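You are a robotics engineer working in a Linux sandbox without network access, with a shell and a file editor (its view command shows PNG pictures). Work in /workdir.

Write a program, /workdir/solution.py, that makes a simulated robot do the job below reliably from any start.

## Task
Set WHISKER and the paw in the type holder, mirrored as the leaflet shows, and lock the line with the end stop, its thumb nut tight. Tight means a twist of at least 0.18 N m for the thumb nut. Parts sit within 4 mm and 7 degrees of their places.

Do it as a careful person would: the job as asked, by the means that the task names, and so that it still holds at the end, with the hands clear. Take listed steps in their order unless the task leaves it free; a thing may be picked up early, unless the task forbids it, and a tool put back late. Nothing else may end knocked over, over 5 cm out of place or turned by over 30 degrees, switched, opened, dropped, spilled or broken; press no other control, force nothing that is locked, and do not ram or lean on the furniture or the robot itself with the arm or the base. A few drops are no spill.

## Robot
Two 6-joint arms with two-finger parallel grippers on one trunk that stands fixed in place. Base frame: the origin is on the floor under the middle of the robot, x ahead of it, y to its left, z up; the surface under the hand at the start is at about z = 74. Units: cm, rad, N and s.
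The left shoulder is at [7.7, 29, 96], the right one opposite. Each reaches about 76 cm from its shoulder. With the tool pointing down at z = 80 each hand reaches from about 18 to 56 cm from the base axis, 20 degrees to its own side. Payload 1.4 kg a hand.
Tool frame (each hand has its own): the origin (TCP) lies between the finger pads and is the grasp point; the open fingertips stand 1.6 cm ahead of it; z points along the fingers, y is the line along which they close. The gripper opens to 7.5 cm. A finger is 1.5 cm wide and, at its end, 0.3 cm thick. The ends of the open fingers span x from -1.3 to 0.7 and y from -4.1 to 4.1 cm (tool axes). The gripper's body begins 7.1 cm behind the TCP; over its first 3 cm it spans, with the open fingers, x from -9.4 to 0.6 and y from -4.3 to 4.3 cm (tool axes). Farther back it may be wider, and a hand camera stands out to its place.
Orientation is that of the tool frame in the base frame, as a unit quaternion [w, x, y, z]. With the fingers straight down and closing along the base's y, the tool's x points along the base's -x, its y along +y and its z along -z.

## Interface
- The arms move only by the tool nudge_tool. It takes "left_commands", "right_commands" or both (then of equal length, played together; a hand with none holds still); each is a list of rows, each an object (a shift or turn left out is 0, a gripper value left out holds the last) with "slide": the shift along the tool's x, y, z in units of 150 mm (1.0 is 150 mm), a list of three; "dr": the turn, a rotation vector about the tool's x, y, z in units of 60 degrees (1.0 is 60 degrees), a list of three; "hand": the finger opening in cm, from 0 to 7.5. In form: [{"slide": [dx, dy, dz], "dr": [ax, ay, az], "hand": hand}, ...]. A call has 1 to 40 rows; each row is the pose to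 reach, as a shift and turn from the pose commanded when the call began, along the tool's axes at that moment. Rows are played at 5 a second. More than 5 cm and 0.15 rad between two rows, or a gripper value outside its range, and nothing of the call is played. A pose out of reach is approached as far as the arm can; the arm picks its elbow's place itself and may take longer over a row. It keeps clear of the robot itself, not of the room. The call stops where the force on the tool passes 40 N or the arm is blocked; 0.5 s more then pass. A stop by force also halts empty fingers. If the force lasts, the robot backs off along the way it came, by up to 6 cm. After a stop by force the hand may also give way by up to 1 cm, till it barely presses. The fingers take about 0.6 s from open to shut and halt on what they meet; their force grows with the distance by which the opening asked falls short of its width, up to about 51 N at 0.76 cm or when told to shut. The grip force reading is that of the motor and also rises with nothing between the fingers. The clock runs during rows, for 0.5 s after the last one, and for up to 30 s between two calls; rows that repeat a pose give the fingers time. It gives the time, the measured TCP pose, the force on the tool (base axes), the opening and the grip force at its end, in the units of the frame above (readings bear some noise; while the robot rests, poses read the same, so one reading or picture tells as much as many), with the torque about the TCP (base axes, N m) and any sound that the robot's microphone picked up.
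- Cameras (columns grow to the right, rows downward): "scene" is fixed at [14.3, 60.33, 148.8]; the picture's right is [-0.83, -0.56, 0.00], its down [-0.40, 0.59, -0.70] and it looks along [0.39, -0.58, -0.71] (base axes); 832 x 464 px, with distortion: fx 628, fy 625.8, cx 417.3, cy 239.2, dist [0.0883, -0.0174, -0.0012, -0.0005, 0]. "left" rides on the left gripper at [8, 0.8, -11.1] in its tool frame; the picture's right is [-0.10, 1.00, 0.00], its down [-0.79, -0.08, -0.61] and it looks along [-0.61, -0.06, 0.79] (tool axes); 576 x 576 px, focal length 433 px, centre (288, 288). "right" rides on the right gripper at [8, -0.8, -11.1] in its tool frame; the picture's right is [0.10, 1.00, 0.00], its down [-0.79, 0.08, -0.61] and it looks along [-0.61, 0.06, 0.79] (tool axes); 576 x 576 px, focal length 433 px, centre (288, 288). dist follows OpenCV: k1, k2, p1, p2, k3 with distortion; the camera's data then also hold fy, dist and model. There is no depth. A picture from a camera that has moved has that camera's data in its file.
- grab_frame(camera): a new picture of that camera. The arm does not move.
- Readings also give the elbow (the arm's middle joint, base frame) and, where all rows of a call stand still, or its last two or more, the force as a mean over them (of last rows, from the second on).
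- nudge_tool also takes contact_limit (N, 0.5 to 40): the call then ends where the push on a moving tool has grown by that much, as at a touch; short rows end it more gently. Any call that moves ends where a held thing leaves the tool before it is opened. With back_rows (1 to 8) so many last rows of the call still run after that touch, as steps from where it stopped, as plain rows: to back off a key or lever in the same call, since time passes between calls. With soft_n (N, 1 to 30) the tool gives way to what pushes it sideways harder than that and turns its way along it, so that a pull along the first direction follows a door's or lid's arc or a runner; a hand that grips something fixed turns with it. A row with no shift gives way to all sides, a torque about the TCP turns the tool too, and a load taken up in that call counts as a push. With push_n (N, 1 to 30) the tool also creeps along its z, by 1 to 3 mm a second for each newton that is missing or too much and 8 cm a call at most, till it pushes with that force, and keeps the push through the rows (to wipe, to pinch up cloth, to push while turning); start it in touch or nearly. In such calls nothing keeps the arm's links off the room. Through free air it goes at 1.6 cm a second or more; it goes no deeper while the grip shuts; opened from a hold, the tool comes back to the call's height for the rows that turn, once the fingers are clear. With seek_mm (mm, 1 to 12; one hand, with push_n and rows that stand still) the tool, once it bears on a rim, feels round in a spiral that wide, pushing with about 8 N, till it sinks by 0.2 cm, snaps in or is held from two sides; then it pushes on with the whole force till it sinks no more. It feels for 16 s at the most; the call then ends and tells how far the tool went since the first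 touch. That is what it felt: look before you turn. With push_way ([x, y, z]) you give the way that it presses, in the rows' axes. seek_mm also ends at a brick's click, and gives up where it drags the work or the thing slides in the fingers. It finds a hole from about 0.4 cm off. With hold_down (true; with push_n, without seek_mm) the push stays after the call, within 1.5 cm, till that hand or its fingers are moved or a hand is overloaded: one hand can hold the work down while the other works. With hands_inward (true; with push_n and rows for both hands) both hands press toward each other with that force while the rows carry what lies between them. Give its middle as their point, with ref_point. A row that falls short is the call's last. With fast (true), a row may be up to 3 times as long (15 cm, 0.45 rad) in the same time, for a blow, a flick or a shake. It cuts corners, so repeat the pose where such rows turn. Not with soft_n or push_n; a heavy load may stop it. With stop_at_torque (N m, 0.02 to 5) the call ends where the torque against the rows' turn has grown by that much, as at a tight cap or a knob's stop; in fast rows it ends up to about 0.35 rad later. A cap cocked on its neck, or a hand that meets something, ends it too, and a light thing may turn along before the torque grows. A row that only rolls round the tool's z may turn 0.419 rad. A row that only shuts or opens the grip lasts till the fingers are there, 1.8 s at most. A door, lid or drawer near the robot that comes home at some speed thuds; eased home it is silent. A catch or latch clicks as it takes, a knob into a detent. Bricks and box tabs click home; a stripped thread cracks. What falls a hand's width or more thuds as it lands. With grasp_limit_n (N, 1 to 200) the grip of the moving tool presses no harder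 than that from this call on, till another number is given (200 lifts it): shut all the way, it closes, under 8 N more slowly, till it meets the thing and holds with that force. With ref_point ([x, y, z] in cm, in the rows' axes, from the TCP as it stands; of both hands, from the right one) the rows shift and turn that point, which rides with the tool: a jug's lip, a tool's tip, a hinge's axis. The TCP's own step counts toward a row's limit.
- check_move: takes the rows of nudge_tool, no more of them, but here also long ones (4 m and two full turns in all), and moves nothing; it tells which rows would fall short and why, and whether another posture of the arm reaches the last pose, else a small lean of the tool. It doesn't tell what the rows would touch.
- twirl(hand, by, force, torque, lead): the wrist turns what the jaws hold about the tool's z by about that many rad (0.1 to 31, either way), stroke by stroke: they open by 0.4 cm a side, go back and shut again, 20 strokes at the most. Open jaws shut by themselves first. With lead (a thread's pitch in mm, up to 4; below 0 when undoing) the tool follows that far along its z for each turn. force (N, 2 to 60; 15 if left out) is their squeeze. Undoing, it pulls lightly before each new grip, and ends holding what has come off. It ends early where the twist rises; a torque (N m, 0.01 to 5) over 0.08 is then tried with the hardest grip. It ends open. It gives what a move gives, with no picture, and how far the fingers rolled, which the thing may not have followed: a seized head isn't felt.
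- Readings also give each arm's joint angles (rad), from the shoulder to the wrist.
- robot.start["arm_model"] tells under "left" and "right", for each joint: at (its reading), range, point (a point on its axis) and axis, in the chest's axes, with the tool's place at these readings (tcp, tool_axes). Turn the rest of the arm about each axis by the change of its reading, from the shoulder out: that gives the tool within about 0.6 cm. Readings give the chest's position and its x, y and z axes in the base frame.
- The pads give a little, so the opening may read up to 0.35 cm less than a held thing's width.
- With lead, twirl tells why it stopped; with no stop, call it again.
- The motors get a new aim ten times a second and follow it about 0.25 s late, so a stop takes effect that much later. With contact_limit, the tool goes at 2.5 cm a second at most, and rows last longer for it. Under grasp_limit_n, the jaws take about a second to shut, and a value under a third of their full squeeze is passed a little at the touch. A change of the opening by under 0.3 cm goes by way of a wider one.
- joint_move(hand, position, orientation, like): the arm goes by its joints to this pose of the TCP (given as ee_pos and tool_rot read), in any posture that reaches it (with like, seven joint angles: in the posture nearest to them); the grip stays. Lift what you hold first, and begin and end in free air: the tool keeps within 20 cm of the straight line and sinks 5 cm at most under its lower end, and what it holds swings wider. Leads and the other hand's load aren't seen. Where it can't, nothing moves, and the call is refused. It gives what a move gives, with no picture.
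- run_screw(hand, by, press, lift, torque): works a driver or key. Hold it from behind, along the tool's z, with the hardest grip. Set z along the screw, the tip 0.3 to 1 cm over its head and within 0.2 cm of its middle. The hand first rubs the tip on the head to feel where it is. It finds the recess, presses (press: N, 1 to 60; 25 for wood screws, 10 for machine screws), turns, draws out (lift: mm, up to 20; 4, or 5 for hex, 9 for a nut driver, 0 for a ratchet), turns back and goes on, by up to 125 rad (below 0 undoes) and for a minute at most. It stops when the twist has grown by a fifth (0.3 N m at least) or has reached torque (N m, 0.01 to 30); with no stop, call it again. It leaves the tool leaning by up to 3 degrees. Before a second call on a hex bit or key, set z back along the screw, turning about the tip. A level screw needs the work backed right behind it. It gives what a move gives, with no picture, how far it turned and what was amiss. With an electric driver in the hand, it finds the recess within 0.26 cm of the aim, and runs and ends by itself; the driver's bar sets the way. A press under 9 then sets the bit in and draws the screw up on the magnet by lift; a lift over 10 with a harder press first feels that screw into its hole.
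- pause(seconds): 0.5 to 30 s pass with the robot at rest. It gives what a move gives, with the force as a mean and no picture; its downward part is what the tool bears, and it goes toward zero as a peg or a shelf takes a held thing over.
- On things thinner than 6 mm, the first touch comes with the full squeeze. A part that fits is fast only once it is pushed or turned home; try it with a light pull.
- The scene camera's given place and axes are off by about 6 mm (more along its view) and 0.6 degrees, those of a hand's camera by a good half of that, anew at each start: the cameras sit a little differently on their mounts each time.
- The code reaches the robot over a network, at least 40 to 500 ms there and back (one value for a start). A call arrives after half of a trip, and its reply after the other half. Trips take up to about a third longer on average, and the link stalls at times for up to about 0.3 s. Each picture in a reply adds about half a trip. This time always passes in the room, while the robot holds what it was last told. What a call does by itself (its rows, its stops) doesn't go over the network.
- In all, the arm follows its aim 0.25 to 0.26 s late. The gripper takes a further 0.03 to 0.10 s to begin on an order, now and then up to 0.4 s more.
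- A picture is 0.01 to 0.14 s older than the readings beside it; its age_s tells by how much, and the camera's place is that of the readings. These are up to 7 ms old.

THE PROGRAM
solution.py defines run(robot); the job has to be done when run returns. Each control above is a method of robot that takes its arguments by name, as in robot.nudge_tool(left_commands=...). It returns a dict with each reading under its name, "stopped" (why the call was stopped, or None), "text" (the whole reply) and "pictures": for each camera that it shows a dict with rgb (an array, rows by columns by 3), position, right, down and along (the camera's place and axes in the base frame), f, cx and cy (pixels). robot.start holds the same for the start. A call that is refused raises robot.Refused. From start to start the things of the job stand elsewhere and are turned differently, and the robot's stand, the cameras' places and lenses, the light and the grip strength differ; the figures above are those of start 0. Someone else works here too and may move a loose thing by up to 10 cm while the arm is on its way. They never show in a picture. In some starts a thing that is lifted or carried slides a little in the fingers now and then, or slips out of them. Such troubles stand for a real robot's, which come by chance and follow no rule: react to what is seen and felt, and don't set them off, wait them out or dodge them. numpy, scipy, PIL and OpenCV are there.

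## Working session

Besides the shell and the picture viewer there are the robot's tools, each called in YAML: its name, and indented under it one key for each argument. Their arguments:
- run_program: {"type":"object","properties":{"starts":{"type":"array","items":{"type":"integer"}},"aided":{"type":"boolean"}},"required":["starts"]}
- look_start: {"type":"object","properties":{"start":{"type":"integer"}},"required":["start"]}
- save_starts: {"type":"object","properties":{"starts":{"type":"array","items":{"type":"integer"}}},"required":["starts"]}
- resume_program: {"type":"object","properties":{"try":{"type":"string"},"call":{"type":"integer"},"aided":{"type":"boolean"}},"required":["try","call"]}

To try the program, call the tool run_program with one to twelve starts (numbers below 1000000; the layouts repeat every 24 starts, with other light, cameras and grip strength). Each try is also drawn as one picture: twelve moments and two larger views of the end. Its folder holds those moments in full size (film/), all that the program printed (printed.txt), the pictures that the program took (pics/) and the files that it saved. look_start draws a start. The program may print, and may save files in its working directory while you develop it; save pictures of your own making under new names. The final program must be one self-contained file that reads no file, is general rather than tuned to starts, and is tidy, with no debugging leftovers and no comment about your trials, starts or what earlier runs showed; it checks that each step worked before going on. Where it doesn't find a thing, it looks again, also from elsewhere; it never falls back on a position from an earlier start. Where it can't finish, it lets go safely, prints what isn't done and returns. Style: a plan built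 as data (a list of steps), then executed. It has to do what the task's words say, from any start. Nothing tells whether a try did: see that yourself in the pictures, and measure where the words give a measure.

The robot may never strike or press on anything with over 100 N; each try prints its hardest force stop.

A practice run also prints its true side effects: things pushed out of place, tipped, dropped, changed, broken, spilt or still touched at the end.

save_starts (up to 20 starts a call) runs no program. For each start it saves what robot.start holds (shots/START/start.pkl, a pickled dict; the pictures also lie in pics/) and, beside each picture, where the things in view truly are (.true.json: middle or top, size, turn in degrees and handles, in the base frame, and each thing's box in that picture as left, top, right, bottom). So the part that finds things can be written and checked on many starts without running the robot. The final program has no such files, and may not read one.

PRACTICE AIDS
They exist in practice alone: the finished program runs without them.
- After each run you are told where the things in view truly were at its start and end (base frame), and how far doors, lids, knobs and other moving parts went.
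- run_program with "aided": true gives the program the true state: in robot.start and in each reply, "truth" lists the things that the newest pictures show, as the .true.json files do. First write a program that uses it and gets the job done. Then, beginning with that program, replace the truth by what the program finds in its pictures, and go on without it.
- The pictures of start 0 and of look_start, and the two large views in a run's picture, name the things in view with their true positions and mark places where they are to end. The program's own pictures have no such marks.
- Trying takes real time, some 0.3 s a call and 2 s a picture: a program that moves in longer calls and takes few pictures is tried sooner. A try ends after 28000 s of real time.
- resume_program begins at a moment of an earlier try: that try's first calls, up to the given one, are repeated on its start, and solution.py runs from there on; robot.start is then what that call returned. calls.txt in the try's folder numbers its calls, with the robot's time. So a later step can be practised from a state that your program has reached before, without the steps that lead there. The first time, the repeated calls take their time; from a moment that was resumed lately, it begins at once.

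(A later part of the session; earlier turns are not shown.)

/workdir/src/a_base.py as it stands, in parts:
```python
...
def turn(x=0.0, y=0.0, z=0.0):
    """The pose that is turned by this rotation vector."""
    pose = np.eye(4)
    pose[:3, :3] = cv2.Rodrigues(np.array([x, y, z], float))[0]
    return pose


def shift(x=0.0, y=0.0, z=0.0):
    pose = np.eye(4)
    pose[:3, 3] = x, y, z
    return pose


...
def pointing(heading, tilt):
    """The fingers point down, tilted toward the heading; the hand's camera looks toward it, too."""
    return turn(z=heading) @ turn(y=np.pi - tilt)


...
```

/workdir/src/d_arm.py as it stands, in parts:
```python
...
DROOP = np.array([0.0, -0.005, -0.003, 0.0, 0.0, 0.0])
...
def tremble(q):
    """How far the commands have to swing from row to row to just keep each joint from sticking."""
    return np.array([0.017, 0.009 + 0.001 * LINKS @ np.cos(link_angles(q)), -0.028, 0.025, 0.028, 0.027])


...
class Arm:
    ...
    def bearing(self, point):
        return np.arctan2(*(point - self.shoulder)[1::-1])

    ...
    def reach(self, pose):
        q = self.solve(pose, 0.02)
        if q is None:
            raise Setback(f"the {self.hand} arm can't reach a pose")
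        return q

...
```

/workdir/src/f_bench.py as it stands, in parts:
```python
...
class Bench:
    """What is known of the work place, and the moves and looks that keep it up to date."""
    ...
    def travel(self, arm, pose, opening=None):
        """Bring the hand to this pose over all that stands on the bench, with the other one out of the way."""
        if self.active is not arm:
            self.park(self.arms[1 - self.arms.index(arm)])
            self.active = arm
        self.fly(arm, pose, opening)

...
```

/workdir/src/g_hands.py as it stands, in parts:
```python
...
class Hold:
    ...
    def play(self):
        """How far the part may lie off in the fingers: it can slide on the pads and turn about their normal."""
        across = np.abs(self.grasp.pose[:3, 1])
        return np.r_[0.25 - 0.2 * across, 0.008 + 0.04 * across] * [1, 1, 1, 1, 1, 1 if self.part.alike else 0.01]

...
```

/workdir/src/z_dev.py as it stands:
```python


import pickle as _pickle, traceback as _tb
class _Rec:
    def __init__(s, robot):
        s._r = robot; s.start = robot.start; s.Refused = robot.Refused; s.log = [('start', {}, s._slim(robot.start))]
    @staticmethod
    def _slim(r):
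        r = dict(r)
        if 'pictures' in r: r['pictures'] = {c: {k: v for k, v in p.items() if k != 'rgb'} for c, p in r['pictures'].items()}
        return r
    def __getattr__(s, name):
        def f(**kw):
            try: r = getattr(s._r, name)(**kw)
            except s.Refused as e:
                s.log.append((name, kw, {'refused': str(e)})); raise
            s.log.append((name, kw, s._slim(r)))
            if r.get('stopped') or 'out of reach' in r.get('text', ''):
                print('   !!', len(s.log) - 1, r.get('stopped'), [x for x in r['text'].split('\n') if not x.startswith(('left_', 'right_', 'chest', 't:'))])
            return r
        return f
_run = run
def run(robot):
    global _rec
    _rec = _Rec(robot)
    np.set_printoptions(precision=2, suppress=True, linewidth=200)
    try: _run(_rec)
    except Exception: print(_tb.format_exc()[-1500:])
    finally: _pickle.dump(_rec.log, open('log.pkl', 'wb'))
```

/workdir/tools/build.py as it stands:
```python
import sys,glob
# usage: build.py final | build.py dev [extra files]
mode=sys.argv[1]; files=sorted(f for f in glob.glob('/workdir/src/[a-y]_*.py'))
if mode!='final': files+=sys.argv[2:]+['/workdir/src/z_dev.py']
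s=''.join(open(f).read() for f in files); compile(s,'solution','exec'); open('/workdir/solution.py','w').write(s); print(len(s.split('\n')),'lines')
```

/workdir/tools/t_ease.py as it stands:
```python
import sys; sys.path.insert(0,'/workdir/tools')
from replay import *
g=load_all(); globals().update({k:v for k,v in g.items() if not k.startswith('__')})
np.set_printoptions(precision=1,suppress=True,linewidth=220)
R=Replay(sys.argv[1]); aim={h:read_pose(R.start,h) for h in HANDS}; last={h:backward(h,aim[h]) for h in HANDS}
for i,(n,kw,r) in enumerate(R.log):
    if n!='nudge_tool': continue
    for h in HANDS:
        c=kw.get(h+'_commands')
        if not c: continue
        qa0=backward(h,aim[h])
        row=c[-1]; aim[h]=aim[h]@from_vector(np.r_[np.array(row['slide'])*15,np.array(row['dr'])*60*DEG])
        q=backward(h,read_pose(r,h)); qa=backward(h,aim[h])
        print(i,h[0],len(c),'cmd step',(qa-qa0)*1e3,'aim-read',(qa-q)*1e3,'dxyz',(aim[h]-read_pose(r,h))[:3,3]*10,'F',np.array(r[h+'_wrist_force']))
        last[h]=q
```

```bash
cd /workdir && cut -c1-200 runs/012_start21/printed.txt | head -95; python3 tools/t_ease.py 012_start21 | tail -24
```

```text
vote 1.6 mat [ 26.5   59.5  -19.    26.25] missing []
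route W 0.3 n 0 ('left', 'tilt 0', 'q -180', True)
  near W 0.91 1.00 [-0.12  0.33 -0.17] -0.4
  near W 0.92 1.00 [ 0.02 -0.07  0.05] 0.2
  down [ 0.1  -0.03  0.05]
   hold 0.97 0.68 [-0.01  0.   -0.02] 0.2 | holder 0.81 [0. 0. 0.] sd [0.03 0.01 0.06] | at [-0.01  0.18  5.64] [-2.3 -0.3  2.9]
   hold 0.95 0.68 [-0.02  0.01 -0.03] 0.1 | holder 0.80 [-0.03 -0.07  0.06] sd [0.02 0.01 0.05] | at [-0.57 -0.01  3.09] [-0.3  0.2 -0.2]
   hold 0.94 0.68 [ 0.01 -0.    0.  ] 0.1 | holder 0.83 [-0.05  0.02  0.11] sd [0.02 0.01 0.05] | at [-0.71 -0.03  2.62] [ 0.1  0.1 -0.2]
   hold 0.95 0.68 [-0.    0.02 -0.01] 0.1 | holder 0.76 [0.07 0.02 0.  ] sd [0.02 0.01 0.05] | at [-0.8  -0.14  1.56] [-0.3  0.2  0.1]
   hold 0.95 0.69 [ 0.02 -0.01  0.03] 0.1 | holder 0.81 [-0.02  0.   -0.01] sd [0.02 0.01 0.05] | at [-0.73  0.03  1.4 ] [-0.1  0.   0.1]
   hold 0.92 0.68 [-0.01  0.01 -0.  ] 0.1 | holder 0.83 [-0.   -0.04 -0.05] sd [0.02 0.01 0.05] | at [-0.69  0.09  0.22] [ 0.  -0.1 -0. ]
   hold 0.97 0.56 [-0.06  0.01 -0.05] 0.5 | holder 0.82 [ 0.2  -0.1  -0.03] sd [0.02 0.01 0.05] | at [-0.25  0.05  0.24] [ 0.   0.7 -0.4]
   hold 0.97 0.54 [-0.1   0.02 -0.1 ] 0.8 | holder 0.82 [ 0.07 -0.02 -0.06] sd [0.02 0.01 0.05] | at [-0.02  0.04  0.23] [ 0.2  1.5 -0.3]
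  SET W 0.87 0.85 [-0.06  0.    0.05] [ 0.61  0.03 -0.62]
route H 0.2 n 0 ('left', 'tilt 0', 'q -180', True)
  near H 0.89 1.00 [-0.16 -0.33 -0.09] 0.2
  near H 0.74 1.00 [-0.13  0.12 -0.01] -0.6
  down [0.22 0.03 0.15]
  down [ 0.01  0.06 -0.12]
   hold 0.97 0.65 [-0.01  0.   -0.21] 1.5 | holder 0.84 [0. 0. 0.] sd [0.02 0.01 0.05] | at [ 0.21 -0.15  5.24] [-0.9  1.3  1.9]
   hold 0.96 0.58 [-0.01  0.   -0.02] 0.1 | holder 0.78 [-0.01 -0.09  0.08] sd [0.01 0.01 0.04] | at [-0.76  0.03  2.91] [ 0.2  0.2 -0.4]
   hold 0.97 0.57 [ 0.02 -0.02  0.03] 0.2 | holder 0.83 [-0.04 -0.04  0.08] sd [0.01 0.01 0.04] | at [-0.78 -0.03  1.62] [-0.2  0.2 -0.1]
   hold 0.96 0.54 [0.03 0.   0.04] 0.1 | holder 0.76 [ 0.09 -0.08  0.01] sd [0.01 0.01 0.03] | at [-0.92 -0.31  0.89] [-1.  -0.1 -0.1]
   hold 0.98 0.57 [ 0.02 -0.02  0.03] 0.2 | holder 0.80 [0.09 0.02 0.05] sd [0.01 0.01 0.04] | at [-0.72  0.22  0.98] [ 0.1 -0.4 -0.1]
   hold 0.95 0.57 [ 0.01 -0.01  0.01] 0.2 | holder 0.80 [-0.02 -0.04  0.04] sd [0.01 0.01 0.04] | at [-0.67  0.25  1.19] [ 0.3 -0.4 -0.2]
   hold 0.95 0.58 [-0.01  0.02 -0.02] 0.3 | holder 0.80 [-0.02 -0.02  0.05] sd [0.01 0.01 0.04] | at [-0.61  0.22  1.28] [ 0.3 -0.2  0.1]
   hold 0.95 0.57 [ 0.    0.02 -0.  ] 0.4 | holder 0.81 [0.01 0.02 0.  ] sd [0.01 0.01 0.03] | at [-0.58  0.13  1.34] [ 0.3 -0.1  0.1]
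   hold 0.97 0.57 [ 0.01 -0.02  0.01] 0.3 | holder 0.80 [-0.09  0.02 -0.01] sd [0.01 0.01 0.04] | at [-0.61  0.02  1.38] [ 0.1 -0.1 -0.1]
   hold 0.94 0.53 [-0.01 -0.01 -0.01] 0.1 | holder 0.78 [ 0.02  0.01 -0.03] sd [0.01 0.01 0.03] | at [-0.99 -0.67  0.91] [-1.   0.6  0.2]
   hold 0.98 0.57 [-0.    0.02 -0.01] 0.3 | holder 0.78 [-0.   -0.01  0.06] sd [0.01 0.01 0.03] | at [-0.67 -0.14  1.39] [-0.1 -0.1  0.3]
   hold 0.95 0.58 [-0.01  0.01 -0.02] 0.2 | holder 0.78 [-0.04  0.01  0.01] sd [0.01 0.01 0.03] | at [-0.78 -0.17  1.56] [-0.2  0.3  0.1]
   hold 0.95 0.58 [-0.02  0.01 -0.02] 0.2 | holder 0.78 [ 0.04 -0.01  0.01] sd [0.01 0.01 0.04] | at [-0.71 -0.14  1.55] [-0.3  0.2 -0.1]
   hold 0.96 0.57 [ 0.   -0.01  0.01] 0.1 | holder 0.82 [-0.02  0.    0.01] sd [0.01 0.01 0.03] | at [-0.64 -0.03  1.55] [0.  0.1 0. ]
   hold 0.98 0.53 [-0.   -0.02  0.  ] 0.3 | holder 0.78 [-0.03  0.02 -0.05] sd [0.01 0.01 0.03] | at [-0.89 -0.5   0.86] [-1.   0.4  0.1]
   hold 0.97 0.57 [ 0.01 -0.02  0.02] 0.3 | holder 0.82 [-0.04  0.05  0.06] sd [0.01 0.01 0.03] | at [-0.71  0.03  1.18] [-0.2 -0.1 -0. ]
   hold 0.96 0.45 [-0.05  0.01 -0.05] 0.6 | holder 0.78 [ 0.01 -0.06 -0.01] sd [0.01 0.01 0.04] | at [-0.78  0.05  0.27] [-0.1 -0.1 -0. ]
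   hold 0.94 0.46 [-0.07  0.   -0.07] 0.5 | holder 0.78 [ 0.14 -0.04  0.02] sd [0.02 0.01 0.04] | at [-0.07  0.07  0.09] [-0.2  0.8 -0.4]
  SET H 0.86 0.84 [-0.19 -0.02  0.27] [-0.26  0.04 -0.75]
route I 1.3 n 0 ('left', 'tilt 15', 'q -180', True)
  near I 0.89 1.00 [-0.12  0.34  0.01] 0.7
  near I 0.90 1.00 [-0.07 -0.22  0.09] -0.6
  down [-0.1   0.2  -0.22]
  down [ 0.11 -0.08  0.01]
   hold 0.96 0.63 [0.13 0.01 0.14] 0.7 | holder 0.83 [0. 0. 0.] sd [0.03 0.01 0.04] | at [0.23 0.45 4.51] [ 1.5 -1.9  1.8]
   hold 0.97 0.59 [ 0.07 -0.01  0.07] 0.5 | holder 0.79 [-0.16  0.21 -0.  ] sd [0.07 0.01 0.04] | at [-0.49 -0.48  3.48] [-0.9  0.3  0.2]
   hold 0.98 0.63 [ 0.09 -0.    0.1 ] 0.6 | holder 0.82 [ 0.01 -0.02 -0.01] sd [0.03 0.01 0.03] | at [-0.66 -0.09  2.84] [-0.1 -0.1  0.2]
   hold 0.97 0.59 [ 0.01 -0.    0.01] 0.2 | holder 0.78 [-0.02 -0.03 -0.  ] sd [0.02 0.01 0.03] | at [-0.9  -0.14  1.68] [-0.3  0.2  0.1]
   hold 0.92 0.53 [-0.04  0.01  0.01] 1.1 | holder 0.80 [ 0.05 -0.01 -0.05] sd [0.02 0.01 0.02] | at [-0.75  0.06  1.16] [-0.2 -0.3 -0.2]
   hold 0.95 0.45 [ 0.04 -0.03  0.06] 0.9 | holder 0.78 [ 0.05 -0.05  0.04] sd [0.02 0.01 0.02] | at [-0.82  0.15  0.14] [ 0.1  0.2 -0. ]
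   hold 0.96 0.39 [-0.09  0.01 -0.04] 1.2 | holder 0.80 [ 0.15 -0.09 -0.01] sd [0.02 0.01 0.02] | at [-0.35  0.08  0.18] [ 0.1  1.6 -0.7]
   hold 0.95 0.45 [ 0.01 -0.01  0.03] 0.8 | holder 0.80 [ 0.08 -0.01  0.01] sd [0.02 0.01 0.02] | at [-0.33  0.05  0.19] [-0.   2.6 -0.7]
   hold 0.93 0.45 [ 0.01 -0.01  0.03] 0.7 | holder 0.80 [ 0.05  0.01 -0.02] sd [0.02 0.01 0.02] | at [-0.34  0.05  0.23] [ 0.   3.8 -1.1]
  SET I 0.81 0.83 [-0.19  0.01  0.06] [-0.06  0.03 -1.23]
route S 0.3 n 0 ('left', 'tilt 0', 'q -180', True)
  near S 0.91 1.00 [-0.39 -0.19  0.06] -0.0
  near S 0.86 1.00 [-0.29 -0.03  0.03] -0.1
  down [ 0.18 -0.01  0.09]
  down [-0.08  0.18 -0.12]
  down [ 0.05  0.03 -0.02]
   hold 0.95 0.59 [-0.02  0.01 -0.01] 0.2 | holder 0.75 [0. 0. 0.] sd [0.02 0.01 0.05] | at [0.63 0.2  4.02] [ 1.8 -2.4 -0.6]
   hold 0.96 0.60 [0.03 0.01 0.02] 0.3 | holder 0.79 [0.16 0.1  0.01] sd [0.03 0.01 0.04] | at [-0.82 -0.36  2.97] [ 0.2  1.2 -0.1]
   hold 0.98 0.59 [ 0.01 -0.    0.01] 0.1 | holder 0.82 [-0.13 -0.04 -0.  ] sd [0.04 0.01 0.03] | at [-0.68  0.06  2.68] [-0.  -0.1 -0. ]
   hold 0.99 0.51 [ 0.02 -0.01  0.02] 0.2 | holder 0.82 [ 0.12 -0.02 -0.02] sd [0.02 0.01 0.03] | at [-0.83  0.    1.63] [-0.2  0.   0.1]
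   hold 0.99 0.47 [-0.03  0.   -0.01] 0.6 | holder 0.80 [-0.25  0.01 -0.03] sd [0.06 0.01 0.03] | at [-0.56  0.12  0.15] [ 0.  -0.1  0.1]
   hold 0.99 0.48 [-0.05  0.   -0.03] 0.7 | holder 0.74 [ 0.13 -0.09  0.  ] sd [0.02 0.01 0.03] | at [-0.18  0.08  0.22] [-0.2  1.1 -0.4]
   hold 1.00 0.49 [-0.04  0.   -0.02] 0.5 | holder 0.73 [ 0.03  0.   -0.02] sd [0.02 0.01 0.03] | at [-0.18  0.07  0.22] [-0.4  2.1 -0.8]
   hold 0.97 0.49 [-0.03  0.   -0.02] 0.5 | holder 0.76 [ 0.14  0.01 -0.02] sd [0.02 0.01 0.03] | at [-0.25  0.06  0.22] [-0.2  3.  -0.9]
  SET S 0.32 0.84 [-0.07  0.01  0.2 ] [-0.03 -0.05  1.06]
route K 0.3 n 0 ('left', 'tilt 0', 'q -180', True)
  near K 0.89 1.00 [ 0.19 -0.12  0.18] 0.0
  near K 0.90 1.00 [-0.03 -0.11 -0.02] 0.3
  down [ 0.01 -0.1   0.34]
  down [-0.02  0.03 -0.33]
  down [-0.1   0.14 -0.33]
   hold 0.99 0.56 [0.08 0.   0.13] 0.4 | holder 0.85 [0. 0. 0.] sd [0.17 0.01 0.08] | at [ 0.47 -0.09  5.87] [-2.   0.6  0.7]
   hold 0.97 0.56 [0.06 0.   0.1 ] 0.3 | holder 0.81 [-0.13  0.07  0.07] sd [0.12 0.01 0.05] | at [-0.63 -0.12  3.24] [-0.1  0.   0.3]
   hold 0.97 0.56 [ 0.05 -0.    0.09] 0.2 | holder 0.81 [-0.11  0.01  0.02] sd [0.1  0.01 0.04] | at [-0.71 -0.09  2.8 ] [-0.   0.1  0. ]
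   hold 0.97 0.56 [0.05 0.   0.08] 0.2 | holder 0.77 [-0.14  0.03 -0.  ] sd [0.09 0.01 0.04] | at [-0.72 -0.1   1.64] [-0.3  0.2  0. ]
   hold 0.95 0.56 [0.03 0.   0.06] 0.3 | holder 0.80 [ 0.05 -0.04 -0.04] sd [0.09 0.01 0.03] | at [-0.63  0.06  1.27] [0.1 0.5 0. ]
   hold 0.96 0.48 [-0.02  0.    0.  ] 0.7 | holder 0.80 [-0.07 -0.07 -0.05] sd [0.11 0.01 0.03] | at [-0.65  0.07  0.58] [-0.3  0.1 -0.1]
   hold 0.97 0.47 [-0.04  0.   -0.01] 0.8 | holder 0.77 [-0.01  0.12  0.08] sd [0.1  0.01 0.03] | at [-0.5   0.12  0.79] [ 0.4 -0.2 -0.1]
   hold 0.96 0.56 [ 0.03 -0.    0.05] 0.1 | holder 0.80 [0.01 0.02 0.04] sd [0.09 0.01 0.03] | at [-0.71  0.04  1.22] [ 0.3 -0.2  0.2]
   hold 0.96 0.47 [-0.04  0.   -0.02] 0.6 | holder 0.80 [-0.12 -0.1  -0.07] sd [0.11 0.01 0.03] | at [-0.68  0.07  0.57] [-0.2  0.   0.3]
   hold 0.95 0.55 [-0.11  0.01 -0.08] 1.2 | holder 0.84 [-0.01  0.01  0.07] sd [0.09 0.01 0.03] | at [-0.51  0.17  1.  ] [ 0.4 -0.1  0.1]
   hold 0.96 0.56 [ 0.06 -0.    0.06] 0.3 | holder 0.85 [-0.01  0.   -0.01] sd [0.08 0.01 0.03] | at [-0.54  0.17  1.67] [ 0.2 -0.  -0.1]
   hold 0.98 0.56 [0.03 0.   0.04] 0.2 | holder 0.78 [-0.01  0.05 -0.02] sd [0.07 0.01 0.03] | at [-0.88 -0.25  1.9 ] [-0.5  0.4  0.1]
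   hold 0.98 0.56 [0.03 0.   0.03] 0.2 | holder 0.75 [-0.03 -0.01 -0.  ] sd [0.07 0.01 0.03] | at [-0.9  -0.26  1.83] [-0.4  0.3  0.1]
   hold 0.97 0.56 [ 0.03 -0.    0.04] 0.1 | holder 0.75 [-0.03 -0.02 -0.02] sd [0.07 0.01 0.03] | at [-0.78 -0.11  1.58] [-0.2  0.  -0. ]
   hold 0.97 0.56 [0.03 0.   0.04] 0.1 | holder 0.79 [ 0.22 -0.09  0.12] sd [0.09 0.01 0.03] | at [-1.   -0.35  0.93] [-0.6  0.4 -0.1]
   hold 0.97 0.56 [ 0.02 -0.    0.03] 0.1 | holder 0.84 [ 0.07  0.04 -0.03] sd [0.08 0.01 0.03] | at [-0.75 -0.    1.14] [-0.1 -0.  -0.1]
   hold 0.97 0.56 [0.02 0.   0.04] 0.1 | holder 0.81 [ 0.05  0.04 -0.03] sd [0.08 0.01 0.03] | at [-0.66  0.18  1.28] [ 0.2 -0.2  0. ]
   hold 0.98 0.56 [ 0.02 -0.    0.03] 0.0 | holder 0.82 [-0.06 -0.09 -0.  ] sd [0.07 0.01 0.03] | at [-0.57  0.26  1.42] [ 0.2 -0.4 -0.1]
   hold 0.97 0.56 [ 0.02 -0.    0.03] 0.1 | holder 0.83 [-0.02  0.05 -0.01] sd [0.07 0.01 0.03] | at [-0.61  0.12  1.4 ] [-0.  -0.1 -0.1]
   hold 0.97 0.56 [ 0.   -0.    0.01] 0.1 | holder 0.85 [-0.05 -0.01  0.01] sd [0.07 0.01 0.03] | at [-0.72 -0.02  1.52] [-0.2  0.1  0.1]
   hold 0.96 0.56 [0.02 0.   0.02] 0.1 | holder 0.73 [ 0.03 -0.   -0.07] sd [0.09 0.01 0.03] | at [-1.12 -0.45  1.06] [-0.9  0.6 -0.1]
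185 l 11 cmd step [ -0.2 -29.5 -12.3  45.1  -0.5  -0.1] aim-read [ -3.1 -12.3  -9.2   9.5  -2.5  -0.4] dxyz [ 2.5 -2.5  6. ] F [ 1.6 -3.1 -2. ]
186 l 2 cmd step [  0.1 -87.3 -49.  138.9   0.5  -0.5] aim-read [ -2.6 -22.3 -15.4  26.2  -1.8  -0.5] dxyz [ 1.9 -1.6 11.3] F [-0.2  0.3 -1.5]
188 l 5 cmd step [-289.4   92.5 -174.7   68.3   -3.4 -230.4] aim-read [ -0.9  17.7 -13.1   3.7  -8.2 -12.5] dxyz [ 0.8 -1.6 -4.1] F [-6.3  4.9 -0.6]
190 l 13 cmd step [ 16.9  74.7 -34.4 -24.8  -6.3  17.6] aim-read [ 1.3  1.3 -0.8 -6.7  1.7 -0.8] dxyz [ 1.2 -1.3 -0.5] F [-1.3  0.9 -0.8]
192 l 9 cmd step [ 1.1  3.   6.2 -8.3 -2.8 -2.9] aim-read [-0.  -5.9  5.1 -6.7  0.7 -0.4] dxyz [ 0.7 -0.4  1.1] F [-0.5  0.3 -0.2]
194 l 10 cmd step [  1.9  23.3  16.6 -38.1   1.    1.7] aim-read [-0.5  1.1  0.3 -2.9  0.1 -1.1] dxyz [ 0.5 -0.1 -0.6] F [-1.8  1.  -0.5]
196 l 9 cmd step [ 1.3  4.8 -3.2  3.   0.2  0.6] aim-read [ 1.1 -4.3 -2.9  2.2  1.4 -0.1] dxyz [ 0.9 -1.   2.3] F [ 1.3 -0.6 -0.7]
198 l 16 cmd step [  3.5  43.1   9.5 -48.6   6.9   2.9] aim-read [  0.1  22.2   3.6 -27.5  -1.8  -1.8] dxyz [  0.7  -1.  -10.1] F [-2.2  0.7  3.6]
200 l 10 cmd step [ -0.7 -33.7 -28.   62.9   0.9   1.5] aim-read [ -0.2 -13.2 -11.3   9.9  -0.6   0.4] dxyz [ 3.  -2.6  7.5] F [-3.6  2.9 -1.8]
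202 l 9 cmd step [ 2.5 -6.5 -6.7 10.3  1.7  3.7] aim-read [ -0.4 -18.6  -0.5   1.7   1.2  -1.5] dxyz [ 2.5 -1.7  7.3] F [ 1.8 -1.6 -1.4]
204 l 16 cmd step [  0.6  31.5  26.6 -61.8   1.   -3. ] aim-read [ -0.6   8.    5.4 -24.1  -0.6  -6.7] dxyz [ 2.1 -1.5 -4.9] F [-0.4 -0.9  3.1]
206 l 10 cmd step [ -0.8 -34.2 -26.7  59.7  -0.3   0. ] aim-read [ -0.5 -23.8  -6.4   4.4  -2.5  -4.3] dxyz [ 4.1 -3.6 10.5] F [ 2.5 -2.2 -2.9]
208 l 9 cmd step [ 2.4 -2.6 -7.5  7.2  3.8  1.5] aim-read [  1.   -9.5 -15.    1.6   2.    0.6] dxyz [ 4.8 -4.3  6.7] F [-2.5  1.4 -2.2]
210 l 9 cmd step [ 0.7  5.2 -3.9 -3.7  0.5  0.9] aim-read [ 0.6 -3.1 -9.6  3.6  2.4 -1.2] dxyz [ 2.4 -1.9  3.3] F [-2.5  1.8 -1. ]
212 l 9 cmd step [ 0.5  3.6  6.2 -3.7 -0.2 -0.6] aim-read [ 0.6 -2.1 -2.   1.2  2.2 -2.4] dxyz [ 0.8 -0.4  1.3] F [ 1.9 -0.8 -0.4]
214 l 9 cmd step [-0.2  1.2  8.2 -4.9 -0.8 -1.2] aim-read [ 0.1 -4.9  1.5 -1.1  0.7 -2.3] dxyz [ 0.6 -0.3  1.6] F [ 0.  -0.4 -0.6]
216 l 17 cmd step [ -0.3  38.   25.2 -62.   -1.    0.3] aim-read [ -1.1  27.6  10.5 -24.5  -6.5  -3.1] dxyz [ -2.6   1.5 -13.6] F [ 0.3 -0.4  6. ]
218 l 9 cmd step [  0.4 -45.9  -8.4  47.3   6.7   2.3] aim-read [ -1.  -14.3   1.1   3.6   0.5  -1. ] dxyz [ 1.2 -0.4  5.4] F [ 0.2 -1.9 -1.8]
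220 l 9 cmd step [-1.  -2.1 -3.8  8.2 -0.8  0.4] aim-read [ -2.3 -14.3  -2.2   1.    0.8  -2.3] dxyz [ 3.  -1.1  6. ] F [ 0.5 -0.4 -0.9]
222 l 9 cmd step [-1.5 -0.5 -3.6  2.2 -1.2 -1.9] aim-read [ -2.8 -13.2  -2.8  -3.4  -0.7  -1.8] dxyz [ 3.7 -1.9  5.5] F [ 1.7 -1.2 -1.7]
224 l 9 cmd step [-2.5  2.1 -5.5 -1.7 -3.1 -0.7] aim-read [ -3.5  -9.8 -10.8   1.8  -1.1  -2.1] dxyz [ 4.7 -2.3  5.9] F [-1.2  0.9 -2.4]
226 l 9 cmd step [-0.7  2.2 -5.6  3.3 -2.   0.5] aim-read [-3.1 -8.5 -8.   1.4 -0.7 -3.3] dxyz [ 3.8 -1.7  4.9] F [ 0.9 -2.2 -1. ]
228 l 17 cmd step [ -0.2  39.7  20.  -58.1  -0.9  -1. ] aim-read [ -3.8  20.2  11.9 -27.6  -1.6  -2.2] dxyz [ -0.2   1.9 -10.9] F [ 2.8 -2.5  4.8]
230 l 2 cmd step [  0.7 -88.1 -66.  133.4   0.9  -0.6] aim-read [ -2.5 -35.6 -23.2  28.7  -2.3  -2.1] dxyz [ 5.1 -3.5 19.4] F [-0.2  0.2 -2.9]
```

```bash
cd /workdir && cat > exp/dither2.py <<'E'

def run(robot):
    bench=Bench(robot); np.set_printoptions(precision=1); rng=np.random.default_rng(0)
    V={'a':(1.0,np.linspace(1.15,0.7,7)),'b':(1.25,np.linspace(1.3,0.65,8)),'c':(1.45,np.linspace(1.5,0.6,10)),'d':(1.3,np.linspace(1.3,0.7,16)),
       'e':(1.3,np.array([])),'f':(1.6,np.linspace(1.6,0.5,8))}
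    out={}
    for arm,poses in zip(bench.arms,([(36,22,84,0,0),(38,6,84,-1.6,0)],[(46,-12,84,1.8,0),(56,-8,84,0.4,0.5)])):
        for x,y,z,h,t in poses:
            P=shift(x,y,z)@pointing(h,t); bench.travel(arm,P)
            for name,(g,env) in V.items():
                E=[];Q=[]
                for k in range(8):
                    T=shift(*rng.uniform(-0.3,0.3,2),[1.5,0,0,-1.5,-1.5,-0.5,0,0][k])@P; q=arm.reach(T)
                    count=max(4 if name=='e' else 1,int(np.linalg.norm((T-arm.pose)[:3,3])/0.4)+1)
                    path=np.vstack([np.linspace(arm.aim,q+DROOP,count+1)[1:],np.tile(q+DROOP,(len(env)+1,1))])
                    st=np.r_[np.full(count,g),env,0]*(-1)**np.arange(len(path))*rng.choice([-1,1])
                    arm.play(path+np.outer(st,tremble(q)))
                    e=(turn(z=-arm.bearing(T[:3,3]))@(arm.pose-T))[:3,3]*10; E.append(e); Q.append((arm.joints-q)*1e3)
                E=np.array(E); out.setdefault(name,[]).append(E-E.mean(0)); print(arm.hand,x,name,'mean',E.mean(0),'sd',E.std(0),'qmean',np.mean(Q,0),'qsd',np.std(Q,0))
    for n,E in out.items(): print(n,np.vstack(E).std(0).round(2),np.abs(np.vstack(E)).max(0))
E
python3 tools/build.py dev exp/dither2.py
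```

```text
1324 lines
```

run_program:
  starts: [21]

```text
start 21: the program ran to its end; ended at 767 s after 198 calls; force stops 0; side effects: none; picture: runs/013_start21/film.png
truly, at the start (base frame, cm): type holder middle [38.4, 5.7, 76.0], turned 86.0 degrees; brass w type middle [34.5, 26.0, 75.1], turned -138.0 degrees; brass h type middle [28.1, 30.1, 75.1], turned 163.0 degrees; brass i type middle [47.0, -0.1, 75.1], turned -28.0 degrees; brass s type middle [48.4, 10.2, 75.1], turned 89.0 degrees; brass k type middle [28.3, 1.3, 75.1], turned 82.0 degrees; brass e type middle [51.3, -4.1, 75.1], turned -80.0 degrees; brass r type middle [42.5, 20.0, 75.1], turned -58.0 degrees; brass paw type middle [28.8, 17.8, 75.1], turned 66.0 degrees; end stop middle [53.6, 16.9, 74.7], turned 2.0 degrees; thumb nut middle [42.0, -15.8, 74.8], turned 135.0 degrees; black leather ring middle [39.8, 34.0, 74.6], turned -90.0 degrees; steel pommel middle [47.3, 33.5, 74.6], turned -90.0 degrees; red leather ring middle [39.8, 40.5, 74.6], turned -90.0 degrees; collar middle [30.3, -27.8, 74.8], turned 110.0 degrees; brown leather ring middle [47.3, 40.5, 74.6], turned -90.0 degrees
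truly, at the end (base frame, cm): type holder middle [38.4, 5.7, 76.0], turned 86.0 degrees; brass w type middle [34.5, 26.0, 75.1], turned -138.0 degrees; brass h type middle [28.1, 30.1, 75.1], turned 163.0 degrees; brass i type middle [47.0, -0.1, 75.1], turned -28.0 degrees; brass s type middle [48.4, 10.2, 75.1], turned 89.0 degrees; brass k type middle [28.3, 1.3, 75.1], turned 82.0 degrees; brass e type middle [51.3, -4.1, 75.1], turned -80.0 degrees; brass r type middle [42.5, 20.0, 75.1], turned -58.0 degrees; brass paw type middle [28.8, 17.8, 75.1], turned 66.0 degrees; end stop middle [53.6, 16.9, 74.7], turned 2.0 degrees; thumb nut middle [42.0, -15.8, 74.8], turned 135.0 degrees; toy mouse middle [59.3, -27.8, 74.9], turned -110.0 degrees; type leaflet middle [74.8, 3.7, 87.3], turned -98.0 degrees; black leather ring middle [32.3, 40.5, 74.6], turned -90.0 degrees; beige leather ring middle [33.8, 47.0, 74.6], turned -90.0 degrees; purse middle [38.1, -27.8, 74.9], turned -86.0 degrees
truly, parts that move: order box wall top turns from 90 (shut) to 0 (open) degrees: -0 at the start, -0 to -0 on the way, -0 at the end
.8 1.9] qmean [ 0.7 -7.9  9.2 -6.2 -1.2 -0. ] qsd [2.9 6.4 5.8 6.6 2.8 3.2]
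left 36 f mean [ 0.1  0.1 -0.1] sd [0.8 0.3 1.1] qmean [ 0.3 -1.1  1.8 -2.4  1.7  1.1] qsd [1.3 5.  4.7 3.3 1.5 1.8]
left 38 a mean [-0.  -0.1  0.5] sd [2.  0.7 3.7] qmean [ 0.2 -2.4  2.  -1.3  0.1  1.3] qsd [2.  7.7 7.2 3.6 1.5 2.4]
left 38 b mean [-0.3 -0.1  0. ] sd [0.7 0.5 0.6] qmean [ 0.1 -2.7  4.2 -3.  -0.4  0.4] qsd [1.2 3.  3.1 2.2 1.8 1.8]
left 38 c mean [-0.2 -0.3 -0.1] sd [0.9 0.4 0.5] qmean [ 0.7 -1.6  2.8 -2.2 -0.1  1.1] qsd [0.5 3.2 5.3 2.9 1.4 1.4]
left 38 d mean [-0.1 -0.3  0.2] sd [0.6 0.6 1.2] qmean [ 0.6 -1.6  1.8 -1.1 -0.3  0.8] qsd [1.5 3.8 4.7 3.1 1.2 1.9]
left 38 e mean [-0.4 -0.1 -1.1] sd [1.1 0.7 2.7] qmean [ 1.3  4.7 -2.6  2.7  3.1  3. ] qsd [ 1.8 10.7  6.6  3.8  5.1  5. ]
left 38 f mean [-0.1 -0.1 -0.1] sd [0.5 0.9 0.7] qmean [ 0.  -0.3  0.7 -0.7 -0.5  1. ] qsd [2.1 3.3 3.4 1.9 1.4 2.1]
right 46 a mean [ 0.8 -0.   2.8] sd [1.1 0.9 1.7] qmean [-0.2 -8.5  3.  -3.2  0.1  0.7] qsd [2.5 5.3 4.1 1.7 1.9 2.4]
right 46 b mean [ 0.3 -0.2 -0.1] sd [0.7 0.4 0.8] qmean [-0.6  1.1 -1.7  0.5 -0.3 -0.9] qsd [1.1 2.1 4.  1.9 1.2 2.3]
right 46 c mean [-0.1 -0.1 -0.4] sd [0.7 0.6 1.1] qmean [-0.7  0.9  0.  -0.2 -1.3 -0. ] qsd [1.1 2.3 2.7 1.6 1.  2.3]
right 46 d mean [-0.4  0.   0.3] sd [0.4 0.6 0.7] qmean [-0.4 -2.   2.3 -0.5 -1.4  0.1] qsd [1.4 2.4 4.1 3.  1.1 2.4]
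right 46 e mean [ 0.2 -0.1 -0. ] sd [0.7 0.7 2.4] qmean [-0.1 -0.6  1.2 -2.   0.2 -0.5] qsd [ 1.7 12.6 12.1  8.2  5.1  4.2]
right 46 f mean [0.9 0.4 1.5] sd [0.8 0.6 0.9] qmean [ 0.1 -2.3 -2.8  1.  -1.3 -1.2] qsd [1.3 2.7 3.4 2.2 1.  1.6]
right 56 a mean [ 0.  -0.3 -0.2] sd [1.  0.7 1.3] qmean [-0.4  0.2  0.4 -0.6  0.3  0.5] qsd [1.2 2.6 6.6 5.9 1.2 1.4]
right 56 b mean [-0.4  0.2 -0.3] sd [1.1 0.5 2.2] qmean [0.3 0.2 0.3 1.2 0.  0. ] qsd [1.  4.2 6.2 3.9 1.6 1.9]
right 56 c mean [ 0.2 -0.2 -0.3] sd [0.9 0.4 1.4] qmean [-0.4  1.  -0.8 -0.3 -0.1 -0.1] qsd [1.  4.4 7.6 4.9 2.5 2.1]
right 56 d mean [-0.7 -0.1 -0.7] sd [0.9 0.8 1.3] qmean [-0.4 -0.7  3.3 -0.6 -0.4  0.1] qsd [1.5 2.2 5.  2.4 1.  1.2]
right 56 e mean [-1.7  0.3 -0.5] sd [2.  0.6 3.7] qmean [ 0.8 -4.8 10.3 -3.3  1.5  1.6] qsd [ 1.6 13.6 16.4  7.8  5.   3.5]
right 56 f mean [ 0.   0.1 -0.3] sd [0.7 0.6 1.8] qmean [ 0.6  0.6 -0.1 -0.3  1.4 -0.3] qsd [1.1 4.2 3.4 2.3 1.8 1. ]
a [1.4 0.8 2.4] [3.4 1.8 5.4]
b [1.1 0.6 1.6] [2.5 1.5 4.2]
c [0.8 0.4 1.1] [1.7 1.2 2.7]
d [0.7 0.6 1.1] [1.8 1.5 2.5]
e [1.3 0.7 2.8] [3.6 1.8 6.7]
f [0.7 0.6 1.2] [1.6 2.  3. ]
```

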